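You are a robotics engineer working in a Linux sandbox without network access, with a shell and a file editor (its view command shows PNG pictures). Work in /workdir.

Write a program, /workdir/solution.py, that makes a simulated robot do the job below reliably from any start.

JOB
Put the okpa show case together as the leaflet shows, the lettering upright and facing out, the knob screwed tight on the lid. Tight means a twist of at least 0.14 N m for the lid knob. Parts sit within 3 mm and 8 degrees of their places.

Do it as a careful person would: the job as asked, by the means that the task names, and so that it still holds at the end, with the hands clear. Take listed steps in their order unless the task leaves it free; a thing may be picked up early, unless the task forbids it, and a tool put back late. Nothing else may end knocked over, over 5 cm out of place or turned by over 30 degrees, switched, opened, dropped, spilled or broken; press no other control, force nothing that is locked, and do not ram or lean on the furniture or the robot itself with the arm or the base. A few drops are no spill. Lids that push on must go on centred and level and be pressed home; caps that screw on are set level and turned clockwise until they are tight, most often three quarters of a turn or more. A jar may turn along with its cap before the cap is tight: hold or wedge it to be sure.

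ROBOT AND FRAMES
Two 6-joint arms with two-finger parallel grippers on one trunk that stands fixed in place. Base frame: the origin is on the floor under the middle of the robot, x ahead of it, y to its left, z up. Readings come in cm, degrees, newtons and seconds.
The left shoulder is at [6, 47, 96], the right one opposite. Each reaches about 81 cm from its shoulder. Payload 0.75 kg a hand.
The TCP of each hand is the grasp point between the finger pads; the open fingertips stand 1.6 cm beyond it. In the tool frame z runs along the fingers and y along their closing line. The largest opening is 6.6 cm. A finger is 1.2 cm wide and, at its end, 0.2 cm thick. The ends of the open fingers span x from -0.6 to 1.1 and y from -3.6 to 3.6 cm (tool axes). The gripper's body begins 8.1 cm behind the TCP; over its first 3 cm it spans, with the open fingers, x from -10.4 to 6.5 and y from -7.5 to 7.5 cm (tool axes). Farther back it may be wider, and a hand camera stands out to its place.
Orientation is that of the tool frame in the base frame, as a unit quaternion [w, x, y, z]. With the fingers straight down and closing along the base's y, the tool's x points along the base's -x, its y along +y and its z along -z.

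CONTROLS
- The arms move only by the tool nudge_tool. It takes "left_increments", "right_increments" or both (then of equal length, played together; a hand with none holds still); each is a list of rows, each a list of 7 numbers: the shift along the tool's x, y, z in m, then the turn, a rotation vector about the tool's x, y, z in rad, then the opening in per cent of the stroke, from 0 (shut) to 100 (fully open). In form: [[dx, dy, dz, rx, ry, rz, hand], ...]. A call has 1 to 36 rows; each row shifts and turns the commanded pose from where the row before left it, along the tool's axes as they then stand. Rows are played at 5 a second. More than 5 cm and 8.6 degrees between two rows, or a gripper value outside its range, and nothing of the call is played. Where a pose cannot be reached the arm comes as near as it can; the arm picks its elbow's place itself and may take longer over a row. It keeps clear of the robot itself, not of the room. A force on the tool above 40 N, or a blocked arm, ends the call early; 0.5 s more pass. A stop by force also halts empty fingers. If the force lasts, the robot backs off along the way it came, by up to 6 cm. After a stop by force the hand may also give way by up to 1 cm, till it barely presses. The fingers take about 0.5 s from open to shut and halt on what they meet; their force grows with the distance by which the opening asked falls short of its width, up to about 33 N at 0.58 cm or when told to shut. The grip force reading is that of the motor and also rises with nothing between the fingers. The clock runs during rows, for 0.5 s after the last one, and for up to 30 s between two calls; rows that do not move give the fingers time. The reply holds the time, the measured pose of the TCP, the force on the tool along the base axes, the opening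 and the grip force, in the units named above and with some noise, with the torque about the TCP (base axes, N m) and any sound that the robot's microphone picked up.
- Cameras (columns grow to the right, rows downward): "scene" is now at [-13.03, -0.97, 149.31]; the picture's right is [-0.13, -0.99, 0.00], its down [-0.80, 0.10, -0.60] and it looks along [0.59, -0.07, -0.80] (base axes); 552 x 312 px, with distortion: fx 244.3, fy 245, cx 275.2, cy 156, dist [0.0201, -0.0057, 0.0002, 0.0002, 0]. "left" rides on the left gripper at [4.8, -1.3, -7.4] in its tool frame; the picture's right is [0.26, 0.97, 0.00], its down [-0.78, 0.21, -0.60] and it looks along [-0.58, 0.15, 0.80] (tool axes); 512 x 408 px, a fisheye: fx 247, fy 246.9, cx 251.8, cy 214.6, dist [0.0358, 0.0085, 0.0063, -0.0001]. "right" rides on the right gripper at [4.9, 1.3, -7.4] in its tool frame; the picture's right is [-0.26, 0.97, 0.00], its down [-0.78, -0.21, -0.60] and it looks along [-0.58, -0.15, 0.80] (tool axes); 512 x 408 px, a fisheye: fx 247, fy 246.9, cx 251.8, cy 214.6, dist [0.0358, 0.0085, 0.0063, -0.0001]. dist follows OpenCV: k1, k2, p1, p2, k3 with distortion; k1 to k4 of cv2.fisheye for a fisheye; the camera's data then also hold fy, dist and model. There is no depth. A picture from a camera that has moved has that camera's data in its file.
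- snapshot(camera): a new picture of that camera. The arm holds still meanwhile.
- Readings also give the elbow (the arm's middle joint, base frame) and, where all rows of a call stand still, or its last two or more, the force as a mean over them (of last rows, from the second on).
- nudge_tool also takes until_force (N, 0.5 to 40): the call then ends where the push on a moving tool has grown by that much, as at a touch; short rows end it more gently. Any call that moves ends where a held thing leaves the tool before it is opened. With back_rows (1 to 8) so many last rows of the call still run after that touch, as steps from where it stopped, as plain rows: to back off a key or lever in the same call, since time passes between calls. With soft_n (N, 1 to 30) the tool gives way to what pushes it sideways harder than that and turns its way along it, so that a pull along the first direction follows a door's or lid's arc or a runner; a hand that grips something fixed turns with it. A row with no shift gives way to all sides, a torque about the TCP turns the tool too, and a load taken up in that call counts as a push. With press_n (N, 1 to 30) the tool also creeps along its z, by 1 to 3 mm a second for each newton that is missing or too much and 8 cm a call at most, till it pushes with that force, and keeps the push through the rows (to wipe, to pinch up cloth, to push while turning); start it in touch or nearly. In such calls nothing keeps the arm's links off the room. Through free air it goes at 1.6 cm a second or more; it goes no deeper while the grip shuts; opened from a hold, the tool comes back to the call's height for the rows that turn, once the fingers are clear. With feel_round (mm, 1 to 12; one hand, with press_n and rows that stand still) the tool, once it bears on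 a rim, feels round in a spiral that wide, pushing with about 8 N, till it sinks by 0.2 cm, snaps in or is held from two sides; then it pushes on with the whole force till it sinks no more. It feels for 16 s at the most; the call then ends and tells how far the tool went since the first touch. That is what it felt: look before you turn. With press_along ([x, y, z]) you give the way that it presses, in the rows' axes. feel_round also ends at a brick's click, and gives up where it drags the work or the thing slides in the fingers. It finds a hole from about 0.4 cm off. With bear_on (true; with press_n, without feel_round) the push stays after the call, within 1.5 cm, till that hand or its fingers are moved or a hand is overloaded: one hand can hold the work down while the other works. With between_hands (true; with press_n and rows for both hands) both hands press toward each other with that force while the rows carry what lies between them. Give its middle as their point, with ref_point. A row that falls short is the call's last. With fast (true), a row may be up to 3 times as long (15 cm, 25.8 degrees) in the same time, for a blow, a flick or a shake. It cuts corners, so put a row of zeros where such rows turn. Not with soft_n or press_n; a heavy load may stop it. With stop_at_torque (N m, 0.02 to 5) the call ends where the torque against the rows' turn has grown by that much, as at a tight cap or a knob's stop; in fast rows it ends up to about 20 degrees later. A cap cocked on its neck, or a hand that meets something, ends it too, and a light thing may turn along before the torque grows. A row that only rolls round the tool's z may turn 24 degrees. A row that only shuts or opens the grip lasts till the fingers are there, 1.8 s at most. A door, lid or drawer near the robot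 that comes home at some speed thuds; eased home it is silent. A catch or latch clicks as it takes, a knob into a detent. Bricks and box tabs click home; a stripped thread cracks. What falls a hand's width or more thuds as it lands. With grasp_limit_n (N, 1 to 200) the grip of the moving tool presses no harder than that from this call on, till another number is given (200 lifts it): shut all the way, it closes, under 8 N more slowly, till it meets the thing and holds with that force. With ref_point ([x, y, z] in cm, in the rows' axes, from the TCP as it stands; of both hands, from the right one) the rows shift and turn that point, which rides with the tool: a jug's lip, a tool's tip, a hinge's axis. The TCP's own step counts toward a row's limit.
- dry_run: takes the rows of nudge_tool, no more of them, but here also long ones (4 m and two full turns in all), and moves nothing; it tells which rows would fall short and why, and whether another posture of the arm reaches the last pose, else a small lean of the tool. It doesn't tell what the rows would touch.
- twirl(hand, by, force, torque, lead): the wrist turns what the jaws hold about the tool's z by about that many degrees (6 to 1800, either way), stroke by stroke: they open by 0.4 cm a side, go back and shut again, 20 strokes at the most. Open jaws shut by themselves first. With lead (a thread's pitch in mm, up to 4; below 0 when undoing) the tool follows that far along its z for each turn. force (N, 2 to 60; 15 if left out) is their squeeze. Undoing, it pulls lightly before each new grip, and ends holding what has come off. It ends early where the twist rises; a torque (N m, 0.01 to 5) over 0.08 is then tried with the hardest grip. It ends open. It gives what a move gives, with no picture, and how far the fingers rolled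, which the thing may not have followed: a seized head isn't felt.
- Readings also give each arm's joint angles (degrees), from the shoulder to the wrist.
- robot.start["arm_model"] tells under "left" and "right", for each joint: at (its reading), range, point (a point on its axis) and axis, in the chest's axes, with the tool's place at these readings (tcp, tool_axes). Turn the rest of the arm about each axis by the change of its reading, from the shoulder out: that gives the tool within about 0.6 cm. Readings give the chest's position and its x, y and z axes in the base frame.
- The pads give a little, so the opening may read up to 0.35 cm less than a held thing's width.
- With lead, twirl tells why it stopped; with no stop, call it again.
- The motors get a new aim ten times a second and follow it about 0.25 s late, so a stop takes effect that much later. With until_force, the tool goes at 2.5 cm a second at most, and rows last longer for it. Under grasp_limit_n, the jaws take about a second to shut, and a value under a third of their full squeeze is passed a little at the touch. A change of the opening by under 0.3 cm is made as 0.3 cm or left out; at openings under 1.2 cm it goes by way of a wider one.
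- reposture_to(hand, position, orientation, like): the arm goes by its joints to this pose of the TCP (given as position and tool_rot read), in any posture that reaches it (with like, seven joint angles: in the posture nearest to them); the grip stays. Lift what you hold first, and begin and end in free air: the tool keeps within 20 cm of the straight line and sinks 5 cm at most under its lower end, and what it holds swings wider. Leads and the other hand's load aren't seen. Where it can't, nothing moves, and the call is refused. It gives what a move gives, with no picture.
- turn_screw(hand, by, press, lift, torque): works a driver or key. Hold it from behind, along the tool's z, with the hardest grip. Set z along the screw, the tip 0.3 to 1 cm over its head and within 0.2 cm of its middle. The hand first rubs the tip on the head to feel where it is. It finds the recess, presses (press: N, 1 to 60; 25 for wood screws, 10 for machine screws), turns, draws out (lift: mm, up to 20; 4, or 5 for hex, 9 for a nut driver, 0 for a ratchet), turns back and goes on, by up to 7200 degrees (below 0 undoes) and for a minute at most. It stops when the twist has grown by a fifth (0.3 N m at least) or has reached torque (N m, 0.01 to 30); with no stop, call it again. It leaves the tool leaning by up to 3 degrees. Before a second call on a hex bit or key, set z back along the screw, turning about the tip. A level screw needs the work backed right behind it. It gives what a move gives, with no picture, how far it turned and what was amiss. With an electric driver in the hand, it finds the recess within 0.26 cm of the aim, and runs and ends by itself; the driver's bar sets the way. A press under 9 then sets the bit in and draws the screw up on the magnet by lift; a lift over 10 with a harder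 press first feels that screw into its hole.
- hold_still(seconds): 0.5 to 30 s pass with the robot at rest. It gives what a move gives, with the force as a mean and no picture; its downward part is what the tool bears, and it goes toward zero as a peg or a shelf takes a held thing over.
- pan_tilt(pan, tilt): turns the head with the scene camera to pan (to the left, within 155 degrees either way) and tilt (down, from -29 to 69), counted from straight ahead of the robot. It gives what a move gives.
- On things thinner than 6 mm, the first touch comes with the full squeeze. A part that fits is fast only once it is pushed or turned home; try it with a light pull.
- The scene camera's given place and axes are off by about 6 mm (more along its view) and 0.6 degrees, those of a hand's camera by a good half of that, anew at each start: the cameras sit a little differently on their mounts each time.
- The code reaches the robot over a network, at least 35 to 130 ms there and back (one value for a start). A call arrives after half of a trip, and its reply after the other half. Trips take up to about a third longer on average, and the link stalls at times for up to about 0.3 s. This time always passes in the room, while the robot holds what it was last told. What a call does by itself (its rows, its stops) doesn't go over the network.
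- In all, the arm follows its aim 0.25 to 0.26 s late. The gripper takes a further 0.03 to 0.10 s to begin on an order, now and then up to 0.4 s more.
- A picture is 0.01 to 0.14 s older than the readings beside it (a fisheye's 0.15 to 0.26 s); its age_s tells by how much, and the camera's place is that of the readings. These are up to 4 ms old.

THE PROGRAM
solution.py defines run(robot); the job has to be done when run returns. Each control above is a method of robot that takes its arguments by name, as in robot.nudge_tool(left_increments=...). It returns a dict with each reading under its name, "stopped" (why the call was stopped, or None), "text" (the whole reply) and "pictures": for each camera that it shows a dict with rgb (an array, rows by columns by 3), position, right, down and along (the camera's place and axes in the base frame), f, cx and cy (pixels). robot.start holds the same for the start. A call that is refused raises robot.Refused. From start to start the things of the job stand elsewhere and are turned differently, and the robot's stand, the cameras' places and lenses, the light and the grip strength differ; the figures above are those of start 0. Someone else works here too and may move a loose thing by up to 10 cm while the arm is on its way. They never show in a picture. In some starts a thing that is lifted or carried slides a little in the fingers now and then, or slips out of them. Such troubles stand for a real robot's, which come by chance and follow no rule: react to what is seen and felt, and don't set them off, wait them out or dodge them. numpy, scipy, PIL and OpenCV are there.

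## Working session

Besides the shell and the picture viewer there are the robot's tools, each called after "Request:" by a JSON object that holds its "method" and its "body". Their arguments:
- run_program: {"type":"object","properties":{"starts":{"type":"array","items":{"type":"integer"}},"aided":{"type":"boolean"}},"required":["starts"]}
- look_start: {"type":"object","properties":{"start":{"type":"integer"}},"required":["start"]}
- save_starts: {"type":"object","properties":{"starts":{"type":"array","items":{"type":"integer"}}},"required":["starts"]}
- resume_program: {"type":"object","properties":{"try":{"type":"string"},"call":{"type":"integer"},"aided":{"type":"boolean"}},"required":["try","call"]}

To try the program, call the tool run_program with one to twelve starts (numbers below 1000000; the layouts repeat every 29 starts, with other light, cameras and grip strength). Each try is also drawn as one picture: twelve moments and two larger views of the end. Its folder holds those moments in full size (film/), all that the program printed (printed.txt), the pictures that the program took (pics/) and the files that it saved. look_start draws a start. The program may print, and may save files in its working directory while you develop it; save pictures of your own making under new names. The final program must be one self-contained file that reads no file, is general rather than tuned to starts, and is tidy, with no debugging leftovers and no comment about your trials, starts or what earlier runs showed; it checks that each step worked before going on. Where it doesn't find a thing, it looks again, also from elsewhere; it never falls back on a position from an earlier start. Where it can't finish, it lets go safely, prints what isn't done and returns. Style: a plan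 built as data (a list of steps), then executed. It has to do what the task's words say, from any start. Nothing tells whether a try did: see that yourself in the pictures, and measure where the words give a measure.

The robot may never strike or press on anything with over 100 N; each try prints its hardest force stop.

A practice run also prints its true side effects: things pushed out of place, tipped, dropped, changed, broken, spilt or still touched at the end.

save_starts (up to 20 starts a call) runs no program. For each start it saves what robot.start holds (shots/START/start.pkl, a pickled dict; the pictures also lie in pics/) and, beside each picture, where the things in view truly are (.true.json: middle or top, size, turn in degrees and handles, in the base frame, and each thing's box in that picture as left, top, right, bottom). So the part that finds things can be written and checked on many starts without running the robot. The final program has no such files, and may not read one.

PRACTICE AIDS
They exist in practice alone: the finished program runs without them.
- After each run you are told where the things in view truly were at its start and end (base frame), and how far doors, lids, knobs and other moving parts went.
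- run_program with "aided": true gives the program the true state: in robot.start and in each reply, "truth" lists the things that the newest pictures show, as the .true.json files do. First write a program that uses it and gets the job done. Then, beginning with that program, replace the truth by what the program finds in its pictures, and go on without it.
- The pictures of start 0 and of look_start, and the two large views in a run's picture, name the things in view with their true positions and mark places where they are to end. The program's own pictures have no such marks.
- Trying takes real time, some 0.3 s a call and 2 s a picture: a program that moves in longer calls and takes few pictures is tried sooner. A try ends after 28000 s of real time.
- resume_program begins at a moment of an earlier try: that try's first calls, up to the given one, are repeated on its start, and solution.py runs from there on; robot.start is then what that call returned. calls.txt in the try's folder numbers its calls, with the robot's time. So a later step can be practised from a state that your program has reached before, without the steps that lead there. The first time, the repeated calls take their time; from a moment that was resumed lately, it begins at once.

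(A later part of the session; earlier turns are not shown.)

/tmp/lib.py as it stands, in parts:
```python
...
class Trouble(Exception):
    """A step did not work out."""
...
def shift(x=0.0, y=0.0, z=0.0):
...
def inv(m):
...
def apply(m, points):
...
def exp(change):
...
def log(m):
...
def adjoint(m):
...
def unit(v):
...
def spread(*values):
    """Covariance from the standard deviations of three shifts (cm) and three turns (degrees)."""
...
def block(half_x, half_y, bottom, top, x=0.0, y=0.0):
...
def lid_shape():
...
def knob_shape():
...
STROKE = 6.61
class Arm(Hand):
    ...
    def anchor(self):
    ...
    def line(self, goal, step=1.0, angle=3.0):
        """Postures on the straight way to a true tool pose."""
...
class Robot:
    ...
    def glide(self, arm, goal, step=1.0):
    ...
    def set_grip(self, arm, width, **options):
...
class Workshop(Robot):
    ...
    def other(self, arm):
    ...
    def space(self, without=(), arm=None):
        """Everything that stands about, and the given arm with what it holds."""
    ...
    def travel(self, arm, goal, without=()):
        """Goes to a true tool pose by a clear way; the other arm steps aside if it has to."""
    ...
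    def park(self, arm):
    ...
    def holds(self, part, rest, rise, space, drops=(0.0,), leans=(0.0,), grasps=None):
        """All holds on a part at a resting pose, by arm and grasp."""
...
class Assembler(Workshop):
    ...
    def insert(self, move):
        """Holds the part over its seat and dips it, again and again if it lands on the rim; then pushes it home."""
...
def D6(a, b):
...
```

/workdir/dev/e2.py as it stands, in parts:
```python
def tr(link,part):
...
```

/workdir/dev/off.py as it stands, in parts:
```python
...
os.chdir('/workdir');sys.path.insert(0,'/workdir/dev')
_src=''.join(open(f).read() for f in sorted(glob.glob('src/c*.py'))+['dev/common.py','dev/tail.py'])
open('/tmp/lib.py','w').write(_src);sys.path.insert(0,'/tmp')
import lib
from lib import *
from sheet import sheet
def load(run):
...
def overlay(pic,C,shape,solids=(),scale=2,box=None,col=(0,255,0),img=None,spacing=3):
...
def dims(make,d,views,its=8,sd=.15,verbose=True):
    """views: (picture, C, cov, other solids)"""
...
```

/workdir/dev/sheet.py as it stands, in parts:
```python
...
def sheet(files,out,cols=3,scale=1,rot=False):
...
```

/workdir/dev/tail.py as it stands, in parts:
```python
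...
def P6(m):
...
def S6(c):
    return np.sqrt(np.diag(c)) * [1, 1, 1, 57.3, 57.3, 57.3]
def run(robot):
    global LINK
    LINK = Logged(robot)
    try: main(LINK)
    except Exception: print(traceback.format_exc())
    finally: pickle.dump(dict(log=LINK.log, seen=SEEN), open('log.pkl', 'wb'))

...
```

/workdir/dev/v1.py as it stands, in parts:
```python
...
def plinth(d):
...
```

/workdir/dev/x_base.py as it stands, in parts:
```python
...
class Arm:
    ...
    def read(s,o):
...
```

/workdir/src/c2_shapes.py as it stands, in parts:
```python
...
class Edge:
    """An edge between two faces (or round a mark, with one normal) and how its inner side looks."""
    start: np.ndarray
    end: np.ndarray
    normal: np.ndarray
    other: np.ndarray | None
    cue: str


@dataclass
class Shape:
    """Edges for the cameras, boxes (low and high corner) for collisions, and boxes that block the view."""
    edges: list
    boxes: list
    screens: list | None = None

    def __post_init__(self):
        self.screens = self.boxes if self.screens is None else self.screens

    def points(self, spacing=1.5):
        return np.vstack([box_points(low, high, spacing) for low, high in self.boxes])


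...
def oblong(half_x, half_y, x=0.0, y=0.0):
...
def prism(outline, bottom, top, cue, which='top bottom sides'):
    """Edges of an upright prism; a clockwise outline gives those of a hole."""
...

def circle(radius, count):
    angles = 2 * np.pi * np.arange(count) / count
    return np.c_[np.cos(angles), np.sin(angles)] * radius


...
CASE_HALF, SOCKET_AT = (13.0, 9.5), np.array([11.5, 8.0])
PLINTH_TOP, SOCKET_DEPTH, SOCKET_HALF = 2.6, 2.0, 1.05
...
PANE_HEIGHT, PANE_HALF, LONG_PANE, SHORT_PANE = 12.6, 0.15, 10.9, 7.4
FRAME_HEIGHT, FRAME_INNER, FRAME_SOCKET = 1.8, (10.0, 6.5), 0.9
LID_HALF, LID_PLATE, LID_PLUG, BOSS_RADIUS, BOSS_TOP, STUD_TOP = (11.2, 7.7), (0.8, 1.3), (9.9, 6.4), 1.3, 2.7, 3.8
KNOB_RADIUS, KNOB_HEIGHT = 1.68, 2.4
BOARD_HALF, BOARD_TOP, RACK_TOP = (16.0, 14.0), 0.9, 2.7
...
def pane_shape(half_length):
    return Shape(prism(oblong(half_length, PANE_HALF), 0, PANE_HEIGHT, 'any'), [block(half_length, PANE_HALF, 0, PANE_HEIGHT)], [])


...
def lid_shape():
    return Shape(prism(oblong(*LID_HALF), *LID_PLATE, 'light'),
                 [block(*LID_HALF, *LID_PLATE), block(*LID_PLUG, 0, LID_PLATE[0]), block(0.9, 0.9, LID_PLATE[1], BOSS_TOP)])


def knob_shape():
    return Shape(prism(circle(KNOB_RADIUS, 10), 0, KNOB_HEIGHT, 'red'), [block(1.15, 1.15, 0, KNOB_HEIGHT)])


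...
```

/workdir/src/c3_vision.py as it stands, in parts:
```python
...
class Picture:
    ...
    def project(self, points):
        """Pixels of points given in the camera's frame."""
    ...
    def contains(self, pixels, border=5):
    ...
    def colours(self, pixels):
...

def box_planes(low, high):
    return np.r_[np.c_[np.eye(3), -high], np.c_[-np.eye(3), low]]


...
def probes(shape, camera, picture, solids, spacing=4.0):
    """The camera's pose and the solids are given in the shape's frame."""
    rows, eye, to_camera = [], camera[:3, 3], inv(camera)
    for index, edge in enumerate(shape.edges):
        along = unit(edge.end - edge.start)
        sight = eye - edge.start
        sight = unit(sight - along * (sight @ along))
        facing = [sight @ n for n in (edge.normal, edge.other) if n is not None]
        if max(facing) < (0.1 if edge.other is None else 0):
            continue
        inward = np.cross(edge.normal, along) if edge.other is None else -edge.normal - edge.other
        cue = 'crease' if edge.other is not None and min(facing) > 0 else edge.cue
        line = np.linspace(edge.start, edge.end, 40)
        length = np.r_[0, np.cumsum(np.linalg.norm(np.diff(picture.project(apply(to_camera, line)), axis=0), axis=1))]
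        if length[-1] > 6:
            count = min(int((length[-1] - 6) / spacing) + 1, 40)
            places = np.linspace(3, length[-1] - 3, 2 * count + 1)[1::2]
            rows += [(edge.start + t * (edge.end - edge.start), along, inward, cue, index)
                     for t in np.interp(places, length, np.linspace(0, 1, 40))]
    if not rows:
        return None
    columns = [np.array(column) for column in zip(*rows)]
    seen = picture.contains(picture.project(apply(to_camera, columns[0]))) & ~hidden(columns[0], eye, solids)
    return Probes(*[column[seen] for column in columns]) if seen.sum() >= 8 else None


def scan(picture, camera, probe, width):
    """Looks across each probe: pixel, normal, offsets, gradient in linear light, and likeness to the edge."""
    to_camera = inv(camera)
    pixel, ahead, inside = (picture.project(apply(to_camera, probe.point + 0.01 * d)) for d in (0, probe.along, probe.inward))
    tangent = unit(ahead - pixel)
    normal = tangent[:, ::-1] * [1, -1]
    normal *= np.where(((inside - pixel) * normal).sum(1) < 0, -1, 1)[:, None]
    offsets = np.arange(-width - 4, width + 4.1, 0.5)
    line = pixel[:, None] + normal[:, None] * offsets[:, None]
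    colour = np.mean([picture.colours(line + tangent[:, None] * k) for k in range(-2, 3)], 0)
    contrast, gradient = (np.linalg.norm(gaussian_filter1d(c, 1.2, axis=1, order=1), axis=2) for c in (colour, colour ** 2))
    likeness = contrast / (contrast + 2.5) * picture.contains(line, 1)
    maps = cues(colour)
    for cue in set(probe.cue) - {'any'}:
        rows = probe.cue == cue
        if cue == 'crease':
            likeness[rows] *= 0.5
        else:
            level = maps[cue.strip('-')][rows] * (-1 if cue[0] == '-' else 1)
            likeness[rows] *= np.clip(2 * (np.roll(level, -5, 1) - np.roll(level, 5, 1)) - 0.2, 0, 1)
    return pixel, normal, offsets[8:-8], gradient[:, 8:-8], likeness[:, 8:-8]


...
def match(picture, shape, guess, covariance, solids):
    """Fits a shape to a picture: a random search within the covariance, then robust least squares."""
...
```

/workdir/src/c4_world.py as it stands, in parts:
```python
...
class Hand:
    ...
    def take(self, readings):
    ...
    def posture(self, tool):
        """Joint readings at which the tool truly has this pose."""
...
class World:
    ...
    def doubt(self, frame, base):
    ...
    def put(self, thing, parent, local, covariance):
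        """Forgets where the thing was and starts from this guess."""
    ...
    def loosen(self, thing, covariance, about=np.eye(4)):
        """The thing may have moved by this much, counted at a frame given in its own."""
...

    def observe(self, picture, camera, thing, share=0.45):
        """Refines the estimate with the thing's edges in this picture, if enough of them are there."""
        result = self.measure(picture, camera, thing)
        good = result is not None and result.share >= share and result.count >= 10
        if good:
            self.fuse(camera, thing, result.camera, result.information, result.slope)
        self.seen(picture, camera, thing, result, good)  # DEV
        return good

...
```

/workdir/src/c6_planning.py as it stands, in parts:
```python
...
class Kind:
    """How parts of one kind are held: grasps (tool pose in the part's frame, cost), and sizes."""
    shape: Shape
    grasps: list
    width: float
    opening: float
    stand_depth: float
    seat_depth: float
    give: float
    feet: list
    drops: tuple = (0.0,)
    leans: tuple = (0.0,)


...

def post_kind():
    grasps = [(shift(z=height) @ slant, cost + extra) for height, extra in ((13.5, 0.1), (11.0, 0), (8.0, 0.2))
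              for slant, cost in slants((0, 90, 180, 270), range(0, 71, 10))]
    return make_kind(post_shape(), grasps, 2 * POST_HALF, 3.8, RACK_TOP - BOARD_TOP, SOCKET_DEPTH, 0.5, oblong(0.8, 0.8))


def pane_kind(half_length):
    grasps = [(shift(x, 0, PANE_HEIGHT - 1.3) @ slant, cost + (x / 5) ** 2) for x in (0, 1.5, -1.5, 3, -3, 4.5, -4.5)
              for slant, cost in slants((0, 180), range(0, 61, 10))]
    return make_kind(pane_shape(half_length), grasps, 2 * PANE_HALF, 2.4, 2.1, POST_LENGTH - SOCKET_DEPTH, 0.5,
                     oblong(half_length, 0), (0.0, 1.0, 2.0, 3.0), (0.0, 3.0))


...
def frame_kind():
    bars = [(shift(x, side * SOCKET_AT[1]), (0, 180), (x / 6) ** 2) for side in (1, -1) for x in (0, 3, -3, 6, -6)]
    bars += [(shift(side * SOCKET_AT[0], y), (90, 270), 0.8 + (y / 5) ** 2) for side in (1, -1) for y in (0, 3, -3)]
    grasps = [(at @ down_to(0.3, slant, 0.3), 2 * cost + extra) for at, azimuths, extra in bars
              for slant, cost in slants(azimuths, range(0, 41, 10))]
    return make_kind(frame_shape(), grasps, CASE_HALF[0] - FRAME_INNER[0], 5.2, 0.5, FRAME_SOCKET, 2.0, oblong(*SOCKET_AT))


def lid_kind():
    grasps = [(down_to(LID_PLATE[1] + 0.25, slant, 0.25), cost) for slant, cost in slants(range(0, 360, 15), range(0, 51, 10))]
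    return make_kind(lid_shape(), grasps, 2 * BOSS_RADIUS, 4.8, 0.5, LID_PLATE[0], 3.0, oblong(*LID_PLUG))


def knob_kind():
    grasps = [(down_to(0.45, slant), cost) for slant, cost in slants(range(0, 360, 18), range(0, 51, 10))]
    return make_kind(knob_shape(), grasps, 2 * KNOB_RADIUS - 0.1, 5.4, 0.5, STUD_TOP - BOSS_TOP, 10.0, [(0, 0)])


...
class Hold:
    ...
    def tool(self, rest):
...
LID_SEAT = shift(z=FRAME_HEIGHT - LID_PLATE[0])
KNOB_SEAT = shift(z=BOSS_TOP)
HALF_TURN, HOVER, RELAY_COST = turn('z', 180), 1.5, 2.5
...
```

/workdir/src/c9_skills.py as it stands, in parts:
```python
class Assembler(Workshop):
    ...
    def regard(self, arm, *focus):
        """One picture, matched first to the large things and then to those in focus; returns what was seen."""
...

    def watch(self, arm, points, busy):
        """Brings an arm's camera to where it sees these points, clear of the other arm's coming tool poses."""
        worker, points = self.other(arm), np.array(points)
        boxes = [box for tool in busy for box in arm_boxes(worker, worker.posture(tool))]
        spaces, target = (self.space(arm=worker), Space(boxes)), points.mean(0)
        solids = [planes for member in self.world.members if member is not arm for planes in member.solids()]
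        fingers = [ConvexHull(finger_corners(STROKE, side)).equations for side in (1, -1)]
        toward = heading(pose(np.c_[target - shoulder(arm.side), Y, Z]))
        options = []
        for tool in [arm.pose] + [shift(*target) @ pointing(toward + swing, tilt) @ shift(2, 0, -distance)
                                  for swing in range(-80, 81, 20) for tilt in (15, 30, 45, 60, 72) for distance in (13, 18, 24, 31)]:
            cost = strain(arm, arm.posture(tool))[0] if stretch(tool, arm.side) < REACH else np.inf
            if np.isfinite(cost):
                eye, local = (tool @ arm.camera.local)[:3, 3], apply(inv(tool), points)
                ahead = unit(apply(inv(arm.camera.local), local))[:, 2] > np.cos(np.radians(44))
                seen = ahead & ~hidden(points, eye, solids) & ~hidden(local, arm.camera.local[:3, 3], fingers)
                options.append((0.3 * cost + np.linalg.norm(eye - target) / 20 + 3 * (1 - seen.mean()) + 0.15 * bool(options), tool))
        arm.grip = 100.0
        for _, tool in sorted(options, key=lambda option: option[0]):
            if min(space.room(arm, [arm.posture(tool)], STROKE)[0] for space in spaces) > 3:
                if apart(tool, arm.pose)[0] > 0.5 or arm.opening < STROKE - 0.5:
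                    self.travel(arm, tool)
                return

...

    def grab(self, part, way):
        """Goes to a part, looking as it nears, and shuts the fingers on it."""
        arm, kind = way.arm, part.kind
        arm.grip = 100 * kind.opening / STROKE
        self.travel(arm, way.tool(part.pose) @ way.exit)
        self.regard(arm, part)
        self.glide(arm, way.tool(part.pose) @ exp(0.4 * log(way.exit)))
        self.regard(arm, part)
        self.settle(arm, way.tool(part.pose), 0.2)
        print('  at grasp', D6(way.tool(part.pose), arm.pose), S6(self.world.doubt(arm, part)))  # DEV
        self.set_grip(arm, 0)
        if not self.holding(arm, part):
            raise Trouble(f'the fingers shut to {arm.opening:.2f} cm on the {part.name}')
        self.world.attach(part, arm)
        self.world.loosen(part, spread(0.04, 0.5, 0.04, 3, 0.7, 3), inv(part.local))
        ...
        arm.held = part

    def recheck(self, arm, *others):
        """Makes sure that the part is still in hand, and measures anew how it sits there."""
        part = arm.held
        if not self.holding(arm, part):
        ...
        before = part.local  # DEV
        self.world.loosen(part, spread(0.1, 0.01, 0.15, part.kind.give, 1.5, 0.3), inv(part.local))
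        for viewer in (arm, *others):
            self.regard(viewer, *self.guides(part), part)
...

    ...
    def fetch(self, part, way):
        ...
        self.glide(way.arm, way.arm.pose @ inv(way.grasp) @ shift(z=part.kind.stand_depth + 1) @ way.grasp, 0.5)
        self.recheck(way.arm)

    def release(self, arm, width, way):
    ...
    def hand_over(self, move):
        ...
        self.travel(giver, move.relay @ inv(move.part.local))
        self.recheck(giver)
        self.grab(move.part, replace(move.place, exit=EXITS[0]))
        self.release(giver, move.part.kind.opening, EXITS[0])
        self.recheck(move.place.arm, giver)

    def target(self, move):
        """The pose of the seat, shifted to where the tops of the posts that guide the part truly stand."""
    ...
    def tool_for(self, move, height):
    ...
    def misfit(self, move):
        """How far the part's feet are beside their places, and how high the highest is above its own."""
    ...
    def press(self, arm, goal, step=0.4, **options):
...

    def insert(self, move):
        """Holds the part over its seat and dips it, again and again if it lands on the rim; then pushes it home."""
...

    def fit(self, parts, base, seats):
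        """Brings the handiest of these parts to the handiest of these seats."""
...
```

```bash
cd /workdir; python3 - <<'E'
def sub(f,a,b,n=1):
    s=open(f).read();assert a in s,(f,a);open(f,'w').write(s.replace(a,b) if n==0 else s.replace(a,b,n))
V='src/c3_vision.py'
sub(V,'''def box_planes(''','''def glass_edges(colour):
    """How much each step along lines of colours is like that onto a clear, faintly green pane: strength and likeness."""
    light, green = colour.mean(-1), colour[..., 1] - colour[..., 0]
    steps = 6.5 * gaussian_filter1d(np.stack([light / 5, green]), 2.4, axis=2, order=1)
    light = gaussian_filter1d(light, 2.4, axis=1)
    due = np.stack([(105 - light) * 0.3 / 5, 0.08 * light + 1])
    size = np.linalg.norm(due, axis=0)
    strength = (steps * due).sum(0) / size ** 2
    stray = np.linalg.norm(steps - np.clip(strength, 0, 1.9) * due, axis=0) / size
    return strength, np.clip(1.5 * strength - 0.3, 0, 0.9) / (1 + maximum_filter1d(stray, 7, axis=1) ** 4)


def box_planes(''')
sub(V,'''        cue = 'crease' if edge.other is not None and min(facing) > 0 else edge.cue
''','''        cue = edge.crease if edge.other is not None and min(facing) > 0 else edge.cue
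        if cue is None:
            continue
''')
sub(V,'''            likeness[rows] *= 0.5
''','''            likeness[rows] *= 0.5
        elif cue == 'glass':
            wide = np.mean([picture.colours(line[rows] + tangent[rows, None] * k) for k in range(-4, 5)], 0)
            gradient[rows], likeness[rows] = glass_edges(wide)
            likeness[rows] *= picture.contains(line[rows], 1)
''')
S='src/c2_shapes.py'
sub(S,"    cue: str\n","    cue: str\n    crease: str | None = 'crease'\n")
sub(S,'''    return Shape(prism(oblong(half_length, PANE_HALF), 0, PANE_HEIGHT, 'any'), [block''','''    edges = [replace(edge, crease=None) for edge in prism(oblong(half_length, PANE_HALF), 0, PANE_HEIGHT, 'glass')]
    return Shape(edges, [block''')
sub(S,'''def circle(''','''def lathe(profile, cue, count=12):
    """Edges of a turned body, from its radius at each height; only its outline is looked for."""
    rings = np.array([np.c_[circle(radius, count), np.full(count, height)] for radius, height in profile])
    faces = unit(np.cross(np.roll(rings[:-1], -1, 1) - rings[:-1], rings[1:] - rings[:-1]))
    faces = np.concatenate([np.tile(-Z, (1, count, 1)), faces, np.tile(Z, (1, count, 1))])
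    return ([Edge(ring[i - 1], ring[i], faces[k, i - 1], faces[k + 1, i - 1], cue, None) for k, ring in enumerate(rings) for i in range(count)]
            + [Edge(rings[k, i], rings[k + 1, i], faces[k + 1, i - 1], faces[k + 1, i], cue, None)
               for k in range(len(rings) - 1) for i in range(count)])


def circle(''')
sub(V,"if length[-1] > 6:\n            count = min(int((length[-1] - 6) / spacing) + 1, 40)\n            places = np.linspace(3, length[-1] - 3, 2 * count + 1)[1::2]",
"margin = 3 if edge.crease else 1\n        if length[-1] > 2 * margin:\n            count = min(int((length[-1] - 2 * margin) / spacing) + 1, 40)\n            places = np.linspace(margin, length[-1] - margin, 2 * count + 1)[1::2]")
E
cat > dev/d2.py <<'E'
import sys;sys.path.insert(0,'/workdir/dev')
from off import *
rng=np.random.default_rng(0)
for run in sys.argv[1:]:
    rec=pickle.load(open(f'/tmp/rec_{run}.pkl','rb'));log=pickle.load(open(f'runs/{run}/log.pkl','rb'))['log']
    for r in rec:
        if r['res'] is None or 'pane' not in r['thing'] or 'board' in r['thing']: continue
        sh=pane_shape(SHORT_PANE if 'short' in r['thing'] else LONG_PANE);pic=Picture(log[r['n']][2]['pictures'][log[r['n']][1]['camera']])
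        m=match(pic,sh,r['guess'],r['cov'],r['solids'])
        if m is None: continue
        eye=r['guess'][:3,3]-[0,0,6];face=abs(unit(eye)[1])
        mid=shift(z=6);D=lambda a,b:D6(inv(a)@mid,inv(b)@mid)[[0,1,2,4]]
        back=adjoint(inv(r['guess'])@shift(z=11));ex=spread(.4,.01,.4,.1,3,.1);out=[]
        for k in range(4):
            d=rng.multivariate_normal(np.zeros(6),ex);g=shift(z=11)@exp(d)@shift(z=-11)@r['guess']
            q=match(pic,sh,g,r['cov']+back@ex@back.T,r['solids']);out.append(np.abs(D(m.camera,q.camera)*[1,1,1,.19]).max() if q else 9)
        print(r['n'],r['cam'][0],r['thing'][:5],r['parent'][:5],'face %.2f old %.2f new %.2f %d'%(face,r['res'][1],m.share,m.count),D(r['guess'],r['res'][0]),D(r['guess'],m.camera),np.array(out))
E
python3 dev/d2.py 011_start2
```

```text
141 r short pane  face 0.00 old 0.89 new 0.97 67 [ 0.    0.02 -0.    0.  ] [-0.02  0.02 -0.01 -0.01] [0.42 0.34 0.66 0.28]
143 r short pane  face 0.01 old 0.88 new 1.00 83 [-0.06 -0.02  0.01 -0.04] [-0.05 -0.08  0.01 -0.08] [0.32 0.19 0.34 0.2 ]
147 r short right face 0.11 old 0.95 new 0.35 23 [-0.04  0.01  0.06  0.25] [ 0.03  0.01  0.   -0.24] [0.61 0.62 0.44 0.49]
149 r short right face 0.11 old 0.95 new 0.50 33 [ 0.03  0.02  0.04 -0.21] [-0.02  0.    0.02  0.17] [0.82 0.13 0.53 0.32]
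151 l short right face 0.06 old 0.89 new 0.71 67 [ 0.03  0.01  0.04 -0.13] [ 0.03 -0.01  0.03 -0.05] [0.05 0.27 0.24 0.23]
153 l short right face 0.08 old 0.85 new 0.38 39 [ 0.04  0.02 -0.03 -0.09] [-0.    0.01  0.02 -0.09] [0.74 0.17 0.95 0.16]
160 l short left face 0.10 old 0.78 new 0.51 44 [-0.06 -0.01  0.03  0.  ] [-0.02  0.    0.04 -0.15] [0.31 0.03 0.02 0.01]
161 r short left face 0.07 old 0.81 new 0.59 39 [-0.    0.02 -0.01  0.03] [ 0.02  0.02 -0.01  0.04] [0.66 0.49 0.09 0.46]
164 l short left face 0.09 old 0.81 new 0.52 45 [ 0.04 -0.    0.05 -0.6 ] [-0.02  0.    0.01 -0.03] [0.04 0.03 0.05 0.69]
165 r short left face 0.98 old 0.90 new 0.96 99 [-0.05 -0.03 -0.02  0.21] [-0.06 -0.04 -0.03  0.37] [0.05 0.05 0.06 0.08]
167 l short left face 0.09 old 0.72 new 0.48 41 [-0.02  0.   -0.01  0.27] [-0.03  0.01 -0.    0.22] [0.01 0.67 0.01 0.66]
168 r short left face 0.98 old 0.97 new 0.99 104 [ 0.05 -0.   -0.01  0.01] [ 0.04 -0.   -0.02  0.09] [0.03 0.03 0.03 0.04]
179 r short plint face 0.86 old 0.90 new 0.27 17 [-0.02  0.01  0.12 -0.14] [0.01 0.   0.03 0.09] [0.14 0.41 0.35 0.1 ]
180 l short plint face 0.07 old 0.88 new 0.09 5 [-0.   -0.06  0.02 -0.01] [ 0.   -0.05  0.02  0.02] [0.58 0.43 0.3  0.61]
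182 r short pane  face 0.15 old 0.97 new 0.51 48 [ 0.27 -0.04  0.01  0.01] [ 0.26 -0.04 -0.    0.03] [0.18 0.95 1.17 0.96]
184 r short pane  face 0.15 old 0.96 new 0.41 45 [-0.03 -0.02 -0.   -0.01] [-0.05 -0.02 -0.03  0.02] [0.14 0.1  0.12 0.13]
191 r short right face 0.11 old 0.96 new 0.42 32 [ 0.03 -0.01  0.06  0.03] [ 0.02 -0.    0.06  0.  ] [0.23 0.08 0.64 0.44]
194 r short right face 0.11 old 0.90 new 0.49 38 [ 0.05  0.08  0.07 -0.87] [ 0.03 -0.02 -0.01 -0.23] [0.78 0.85 0.69 0.47]
195 l short right face 0.87 old 0.85 new 0.73 97 [-0.02 -0.04 -0.03  0.29] [ 0.01 -0.05 -0.03  0.17] [0.11 0.12 0.11 0.11]
197 r short right face 0.10 old 0.99 new 0.49 37 [-0.04 -0.06  0.    0.47] [-0.01 -0.07 -0.02  0.2 ] [0.04 0.03 1.15 0.69]
198 l short right face 0.88 old 0.98 new 0.96 132 [-0.01 -0.01 -0.    0.04] [-0.02 -0.02 -0.01  0.06] [0.01 0.01 0.02 0.01]
209 l short plint face 0.77 old 0.80 new 0.37 27 [ 0.03 -0.01  0.04  0.28] [ 0.07 -0.   -0.01  0.67] [0.64 0.14 1.12 0.19]
210 r short plint face 0.09 old 0.92 new 0.66 63 [-0.02 -0.05 -0.02  0.03] [ 0.   -0.06 -0.03  0.01] [0.49 0.66 0.52 0.44]
213 r plain pane  face 0.07 old 0.50 new 0.43 28 [-0.   -0.15 -0.01 -0.03] [-0.01 -0.34 -0.02 -0.06] [0.58 0.84 0.64 0.79]
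215 r plain pane  face 0.11 old 0.40 new 0.09 10 [-0.09 -0.01 -0.01 -0.02] [-0. -0. -0. -0.] [1.28 1.22 1.22 1.24]
220 r plain right face 0.10 old 0.93 new 0.38 21 [-0.01 -0.   -0.06  0.01] [ 0.02  0.01 -0.08 -0.37] [0.39 0.37 0.07 0.47]
224 r plain right face 0.10 old 0.94 new 0.29 16 [-0.    0.03 -0.01 -0.04] [-0.03  0.01 -0.    0.26] [0.25 0.7  0.65 0.16]
225 l plain right face 0.99 old 0.68 new 0.89 64 [ 0.12 -0.    0.04  0.13] [ 0.15 -0.03  0.08  0.12] [0.01 0.01 0.01 0.01]
227 r plain right face 0.10 old 0.90 new 0.27 15 [-0.01  0.   -0.    0.11] [-0.01  0.01 -0.03  0.04] [0.11 0.15 0.3  0.24]
228 l plain right face 0.99 old 0.85 new 0.90 74 [ 0.08 -0.03 -0.03 -0.18] [ 0.09  0.02 -0.01 -0.19] [0.01 0.02 0.02 0.  ]
239 l plain plint face 0.87 old 0.91 new 0.49 37 [-0.    0.01  0.01 -0.01] [-0.01 -0.   -0.05 -0.06] [0.14 0.72 0.09 0.39]
240 r plain plint face 0.11 old 0.97 new 0.31 30 [ 0.07  0.1  -0.05  0.12] [ 0.    0.13 -0.06  0.04] [0.25 0.36 0.95 0.67]
242 r lette pane  face 0.08 old 0.39 new 0.08 6 [ 0.02  0.09  0.03 -0.02] [-0.01 -0.02 -0.   -0.  ] [0.65 0.3  0.64 0.34]
244 r lette pane  face 0.10 old 0.43 new 0.01 1 [-0.03 -0.    0.01 -0.02] [-0. -0. -0.  0.] [0.64 0.68 0.57 0.64]
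248 r lette right face 0.12 old 0.74 new 0.42 19 [-0.14 -0.03 -0.47  0.75] [ 0.   -0.    0.09  0.09] [0.11 0.15 0.07 0.03]
252 r lette right face 0.10 old 0.73 new 0.00 0 [ 0.1   0.01 -0.05 -1.15] [0. 0. 0. 0.] [0.75 0.71 0.75 0.68]
253 l lette right face 0.94 old 0.33 new 0.79 67 [ 0.31 -0.01  0.06 -0.47] [ 0.13 -0.09  0.61  0.59] [0.07 0.09 0.08 0.07]
255 r lette right face 0.10 old 0.71 new 0.10 5 [ 0.01  0.   -0.02 -0.08] [ 0.32 -0.03  0.24 -3.1 ] [0.73 0.56 0.69 0.7 ]
256 l lette right face 0.93 old 0.59 new 0.12 10 [ 0.42  0.01 -0.1  -0.75] [ 0.05 -0.    0.    0.05] [0.75 0.75 0.75 0.76]
268 l lette plint face 0.70 old 0.52 new 0.05 4 [-0.01 -0.17 -0.76 -0.16] [-0.   -0.   -0.   -0.04] [1.76 1.91 1.87 1.87]
269 r lette plint face 0.00 old 0.55 new 0.71 20 [ 0.04  0.2  -0.25  0.48] [-0.    0.27 -0.32 -0.05] [1.22 0.62 0.77 0.77]
```

```bash
cd /workdir; python3 - <<'E'
def sub(f,a,b,n=1):
    s=open(f).read();assert a in s,(f,a);open(f,'w').write(s.replace(a,b) if n==0 else s.replace(a,b,n))
sub('src/c3_vision.py',"        if cue is None:\n","        if cue is None or (cue == 'glass' and abs(unit(eye - (edge.start + edge.end) / 2)[1]) < 0.3):\n")
E
cat > dev/d3.py <<'E'
import sys;sys.path.insert(0,'/workdir/dev')
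from off import *
V={'knob':[],'lid':[]}
for run in ('011_start1','011_start2'):
    rec=pickle.load(open(f'/tmp/rec_{run}.pkl','rb'));log=pickle.load(open(f'runs/{run}/log.pkl','rb'))['log']
    for r in rec:
        if r['res'] is None or r['thing'] not in V or r['res'][1]<.3: continue
        pic=Picture(log[r['n']][2]['pictures'][log[r['n']][1]['camera']])
        own=(knob_shape() if r['thing']=='knob' else lid_shape()).screens
        sol=[s for s in r['solids'] if not any(s.shape==(6,4) and np.abs(s-box_planes(*b)).max()<1e-6 for b in own)]
        V[r['thing']].append((pic,r['guess'],r['cov'],sol))
mk=lambda d:Shape(lathe([(d[0],0),(d[2],d[1]),(d[2],2.4-d[3]),(d[4],2.4)],'red'),[block(1,1,0.1,2.3)])
d,o=dims(mk,[1.45,.25,1.66,.25,1.45],V['knob'],6);print([round(m.share,2) for m in o if m])
ml=lambda d:Shape(prism(oblong(d[0],d[1]),.7,d[2],'light')+lathe([(d[3],d[2]),(d[3],d[4])],'any')+lathe([(d[5],d[4]),(d[5],3.8)],'any',6),[block(d[0],d[1],.7,d[2]),block(.85,.85,1.3,2.6)])
d,o=dims(ml,[11.2,7.7,1.25,1.3,2.7,.3],V['lid'],6,sd=.1);print([round(m.share,2) for m in o if m])
ims=[]
for (pic,C,cov,sol),m in list(zip(V['lid'],o))[::3][:8]:
    if m is None: continue
    im=overlay(pic,m.camera,ml(d),sol+[box_planes(*b) for b in ml(d).screens],4);c=(pic.project(apply(inv(m.camera),[[0,0,2.5]]))[0]*4).astype(int)
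    x0=np.clip(c[0]-160,0,2048-320);y0=np.clip(c[1]-140,0,1632-280);ims.append(im[y0:y0+280,x0:x0+320][::-1,::-1].copy())
sheet(ims,'/workdir/pics/a.png',4,1)
E
python3 dev/d3.py
```

```text
[1.528, 0.155, 1.662, 0.257, 1.445] [0.78 0.38] 19
[1.612, 0.119, 1.649, 0.244, 1.448] [0.82 0.35] 20
[1.607, 0.13, 1.648, 0.242, 1.451] [0.84 0.34] 19
 sd [0.007, 0.02, 0.003, 0.009, 0.007]
[np.float64(0.87), np.float64(0.82), np.float64(0.83), np.float64(0.94), np.float64(0.96), np.float64(0.96), np.float64(1.0), np.float64(0.92), np.float64(1.0), np.float64(0.94), np.float64(0.91), np.float64(0.97), np.float64(0.84), np.float64(0.79), np.float64(0.68), np.float64(0.76), np.float64(0.64), np.float64(0.68), np.float64(0.45)]
[11.175, 7.688, 1.284, 1.298, 2.714, 0.293] [0.77 0.43] 30
[11.172, 7.681, 1.299, 1.297, 2.715, 0.286] [0.76 0.4 ] 30
[11.172, 7.681, 1.299, 1.297, 2.715, 0.286] [0.77 0.4 ] 30
 sd [0.007, 0.005, 0.004, 0.002, 0.004, 0.002]
[np.float64(0.98), np.float64(0.93), np.float64(0.87), np.float64(0.89), np.float64(0.14), np.float64(0.84), np.float64(0.36), np.float64(0.48), np.float64(0.93), np.float64(0.87), np.float64(0.96), np.float64(0.79), np.float64(0.96), np.float64(0.87), np.float64(0.95), np.float64(0.8), np.float64(0.96), np.float64(0.97), np.float64(0.87), np.float64(0.88), np.float64(0.84), np.float64(0.79), np.float64(0.83), np.float64(0.79), np.float64(0.97), np.float64(0.49), np.float64(0.39), np.float64(0.47), np.float64(0.61), np.float64(0.5)]
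```

View /workdir/pics/a.png

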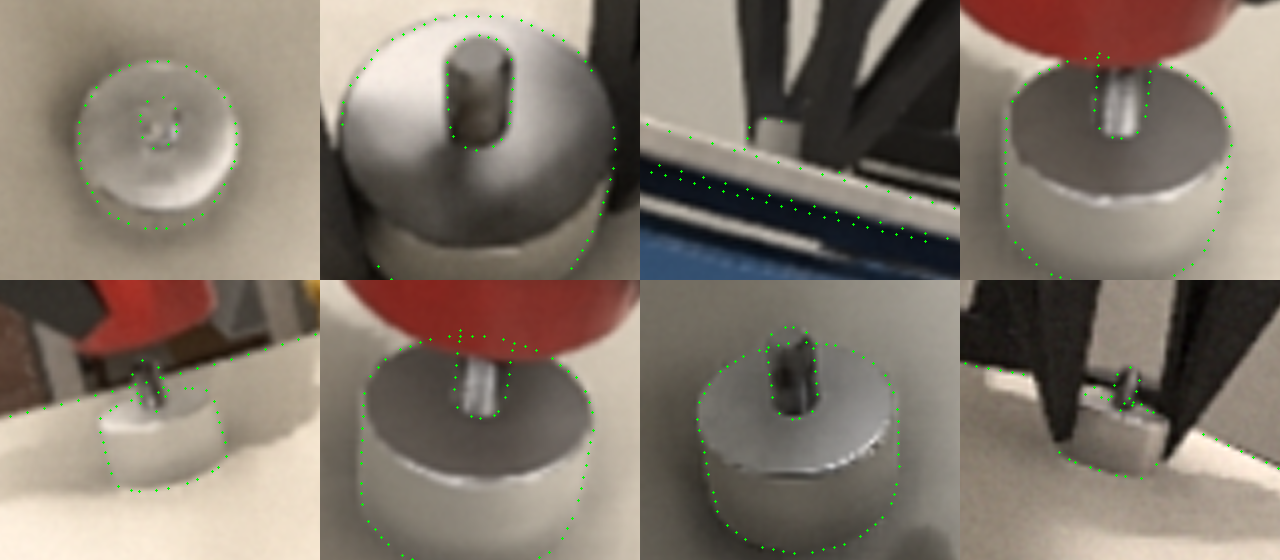

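```bash
cd /workdir; python3 - <<'E'
def sub(f,a,b,n=1):
    s=open(f).read();assert a in s,(f,a);open(f,'w').write(s.replace(a,b) if n==0 else s.replace(a,b,n))
S='src/c2_shapes.py'
sub(S,"1.8, (10.0, 6.5), 0.9","1.8, (10.0, 6.5), 0.8")
sub(S,"STUD_TOP = (11.2, 7.7), (0.8, 1.3), (9.9, 6.4), 1.3, 2.7, 3.8","STUD_TOP = (11.18, 7.68), (0.7, 1.3), (9.9, 6.4), 1.3, 2.7, 3.8")
sub(S,"KNOB_RADIUS, KNOB_HEIGHT = 1.68, 2.4","KNOB_RADIUS, KNOB_HEIGHT, STUD_RADIUS, THREAD_START = 1.65, 2.4, 0.29, 3.1")
sub(S,"""    return Shape(prism(oblong(*LID_HALF), *LID_PLATE, 'light'),
                 [block""","""    edges = prism(oblong(*LID_HALF), *LID_PLATE, 'light') + lathe([(BOSS_RADIUS, LID_PLATE[1]), (BOSS_RADIUS, BOSS_TOP)], 'any')
    return Shape(edges + lathe([(STUD_RADIUS, BOSS_TOP), (STUD_RADIUS, STUD_TOP)], 'any', 6),
                 [block""")
sub(S,"block(0.9, 0.9, LID_PLATE[1], BOSS_TOP)])","block(0.85, 0.85, LID_PLATE[1], BOSS_TOP)])")
sub(S,"""    return Shape(prism(circle(KNOB_RADIUS, 10), 0, KNOB_HEIGHT, 'red'), [block(1.15, 1.15, 0, KNOB_HEIGHT)])""",
"""    profile = [(KNOB_RADIUS - 0.02, 0), (KNOB_RADIUS, KNOB_HEIGHT - 0.24), (KNOB_RADIUS - 0.2, KNOB_HEIGHT)]
    return Shape(lathe(profile, 'red'), [block(1.3, 1.3, 0, KNOB_HEIGHT)], [block(1, 1, 0, KNOB_HEIGHT)])""")
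sub(S,"    screens: list | None = None\n","    screens: list | None = None\n    share: float = 0.45\n")
sub(S,"PANE_HEIGHT)], [])","PANE_HEIGHT)], [], 0.25)")
W='src/c4_world.py'
sub(W,"def observe(self, picture, camera, thing, share=0.45):","def observe(self, picture, camera, thing):")
sub(W,"result.share >= share and","result.share >= thing.shape.share and")
P='src/c6_planning.py'
sub(P,"KNOB_SEAT = shift(z=BOSS_TOP)","KNOB_SEAT = shift(z=THREAD_START)")
sub(P,"2 * KNOB_RADIUS - 0.1, 5.4, 0.5, STUD_TOP - BOSS_TOP,","2 * KNOB_RADIUS, 5.4, 0.5, STUD_TOP - THREAD_START,")
K='src/c9_skills.py'
sub(K,"def watch(self, arm, points, busy):","def watch(self, arm, points, busy, normal=None):")
sub(K,"""                options.append((0.3 * cost +""","""                aslant = 0 if normal is None else 3 * max(0.0, 0.8 - abs(unit(eye - target) @ normal))
                options.append((aslant + 0.3 * cost +""")
sub(K,'''    def grab(self, part, way):
        """Goes to a part, looking as it nears, and shuts the fingers on it."""
        arm, kind = way.arm, part.kind
        arm.grip = 100 * kind.opening / STROKE
''','''    def approach(self, part, way):
        """Brings the open fingers round a part, looking as they near it."""
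        arm = way.arm
        arm.grip = 100 * part.kind.opening / STROKE
''')
sub(K,'''        self.set_grip(arm, 0)
        if not self.holding''','''
    def grab(self, part, way):
        arm, kind = way.arm, part.kind
        self.approach(part, way)
        self.set_grip(arm, 0)
        if not self.holding''')
sub(K,"def recheck(self, arm, *others):","def recheck(self, arm, viewers, doubt=1.0):")
sub(K,"spread(0.1, 0.01, 0.15, part.kind.give, 1.5, 0.3), inv(part.local))\n        for viewer in (arm, *others):","spread(0.1, 0.01, 0.15, part.kind.give, 1.5, 0.3) * doubt ** 2, inv(part.local))\n        for viewer in viewers:")
sub(K,"self.recheck(way.arm)","self.recheck(way.arm, [way.arm])")
sub(K,"self.recheck(giver)","self.recheck(giver, [giver])")
sub(K,"self.recheck(move.place.arm, giver)","self.recheck(move.place.arm, self.arms)")
s=open(K).read();a=s.index('    def insert(');b=s.index('    def fit(')
s=s[:a]+'''    def push(self, move, height, step):
        """Lowers the part toward this height over its seat; what it meets may shove the case a little."""
        self.press(move.place.arm, self.tool_for(move, height), step)
        self.world.loosen(self.plinth, spread(0.2, 0.2, 0, 0, 0, 0.7))

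    def enter(self, move, viewers):
        """Holds the part over its seat and dips it; tells whether it went in or landed on the rim."""
        arm, depth = move.place.arm, move.part.kind.seat_depth
        self.glide(arm, self.tool_for(move, depth + 0.7), 0.4)
        self.recheck(arm, viewers, 0.5)
        for _ in range(5):
            self.glide(arm, self.tool_for(move, depth + 0.35), 0.3)
            print('   line', D6(self.target(move), move.part.pose))  # DEV
            if self.misfit(move)[0] < 0.13:
                break
        self.push(move, depth - 1.2, 0.35)
        print('  felt', D6(self.target(move), move.part.pose), '%.2f' % (self.misfit(move)[1] - depth), arm.force)  # DEV
        if self.misfit(move)[1] > depth - 0.25:
            return False
        self.recheck(arm, viewers[::-1][:1], 1.5)
        print('  dip', D6(self.target(move), move.part.pose), '%.2f' % (self.misfit(move)[1] - depth), arm.force)  # DEV
        return self.misfit(move)[1] < depth - 0.52

    def insert(self, move):
        part, arm, depth = move.part, move.place.arm, move.part.kind.seat_depth
        helper, seat = self.other(arm), self.target(move)
        self.travel(arm, self.tool_for(move, depth + HOVER))
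        busy = [self.tool_for(move, height) @ way for height in (0, depth / 2, depth) for way in (np.eye(4), move.place.exit)]
        self.watch(helper, apply(seat, part.kind.sights), busy, seat[:3, 1] if part in self.panes else None)
        self.recheck(arm, (arm, helper), 2.0)
        if not any(self.enter(move, (arm, helper)) for _ in range(10)):
            raise Trouble(f'the {part.name} does not go in')
        for height in [height for height in (10.5, 7, 3) if move.place.drop < height < depth] + [move.place.drop - 0.7]:
            self.push(move, height, 0.6)
            print('  down', height, D6(self.target(move), part.pose), arm.force)  # DEV

    def let_go(self, move):
        part, arm = move.part, move.place.arm
        self.press(arm, arm.pose)
        self.release(arm, part.kind.opening, move.place.exit)
        self.world.put(part, move.base, move.seat, spread(0.1, 0.1, 0.3, 1, 1, 1))
        seen = [part in self.regard(viewer, part) for viewer in (self.other(arm), arm)]
        print('  left', seen, D6(move.seat, part.local), S6(self.world.doubt(part, move.base)))  # DEV
        part.seat = move.seat
        self.world.put(part, move.base, move.seat, spread(0.04, 0.04, 0.02, 0.2, 0.2, 0.5))

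    def twirl(self, arm, **options):
        reply = self.take(self.link.twirl(hand=arm.name, **options))
        arm.anchor()
        return reply

    def tighten(self):
        knob = self.knob
        ways = self.holds(knob, knob.pose, 0, self.space([knob]), grasps=lambda grasp: grasp[2, 2] < -0.999).values()
        if not ways:
            raise Trouble('the knob is out of reach from above')
        way = min(ways, key=lambda option: option.cost + abs(option.arm.posture(option.tool(knob.pose))[5]) / 200)
        self.approach(knob, way)
        for _ in range(2):
            reply = self.twirl(way.arm, by=1080, torque=0.22, lead=1.0)
            print('twirl', reply['text'], tr(self.link, knob))  # DEV
        self.glide(way.arm, way.arm.pose @ way.exit)
        self.world.loosen(knob, spread(0.03, 0.03, 0.3, 0, 0, 0))
        self.world.loosen(self.plinth, spread(0.2, 0.2, 0, 0, 0, 3))
        self.regard(way.arm, self.lid, knob)
        print('screwed', P6(knob.local), P6(self.plinth.pose))  # DEV

'''+s[b:]
open(K,'w').write(s)
sub(P,"    feet: list\n","    feet: list\n    sights: list\n")
sub(P,"0.5, oblong(0.8, 0.8))","0.5, oblong(0.8, 0.8),\n                     stacked(oblong(1.3, 1.3), SOCKET_DEPTH + 0.1, 4.5, 10))")
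sub(P,"oblong(half_length, 0), (0.0","oblong(half_length, 0), stacked(oblong(half_length, 0)[:2], 15, 18, 22) + [(0, 0, 12.6)],\n                     (0.0")
sub(P,"oblong(*SOCKET_AT))","oblong(*SOCKET_AT),\n                     stacked(oblong(CASE_HALF[0] + 0.3, CASE_HALF[1] + 0.3), 0, 3))")
sub(P,"oblong(*LID_PLUG))","oblong(*LID_PLUG),\n                     stacked(oblong(*SOCKET_AT), 0.9, 3))")
sub(P,"10.0, [(0, 0)])","10.0, [(0, 0)],\n                     stacked(oblong(1.5, 1.5), -1.6, 0.6, 2.5))")
sub(P,"def post_kind():","def stacked(outline, *heights):\n    return [(x, y, z) for x, y in outline for z in heights]\n\n\ndef post_kind():")
# dev harness: prints to a file
T='dev/tail.py'
sub(T,"def run(robot):\n    global LINK\n","import builtins\n_F = []\ndef print(*a, **k):\n    if _F: builtins.print(*a, file=_F[0], flush=True)\n    else: builtins.print(*a, **k)\ndef run(robot):\n    global LINK\n    _F.append(open('dev.txt', 'w'))\n")
sub(T,"except Exception: print(traceback.format_exc())","except Exception as e: print(traceback.format_exc()); builtins.print(len(LINK.log) - 1, repr(e)[:150])")
sub('dev/off.py',"from lib import *","from lib import *\nfrom builtins import print")
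E
cat >> dev/e2.py <<'E'
    j.tighten()
    for a in j.arms: j.park(a)
E
./build.sh dev/e2.py
```

```text
(no output)
```

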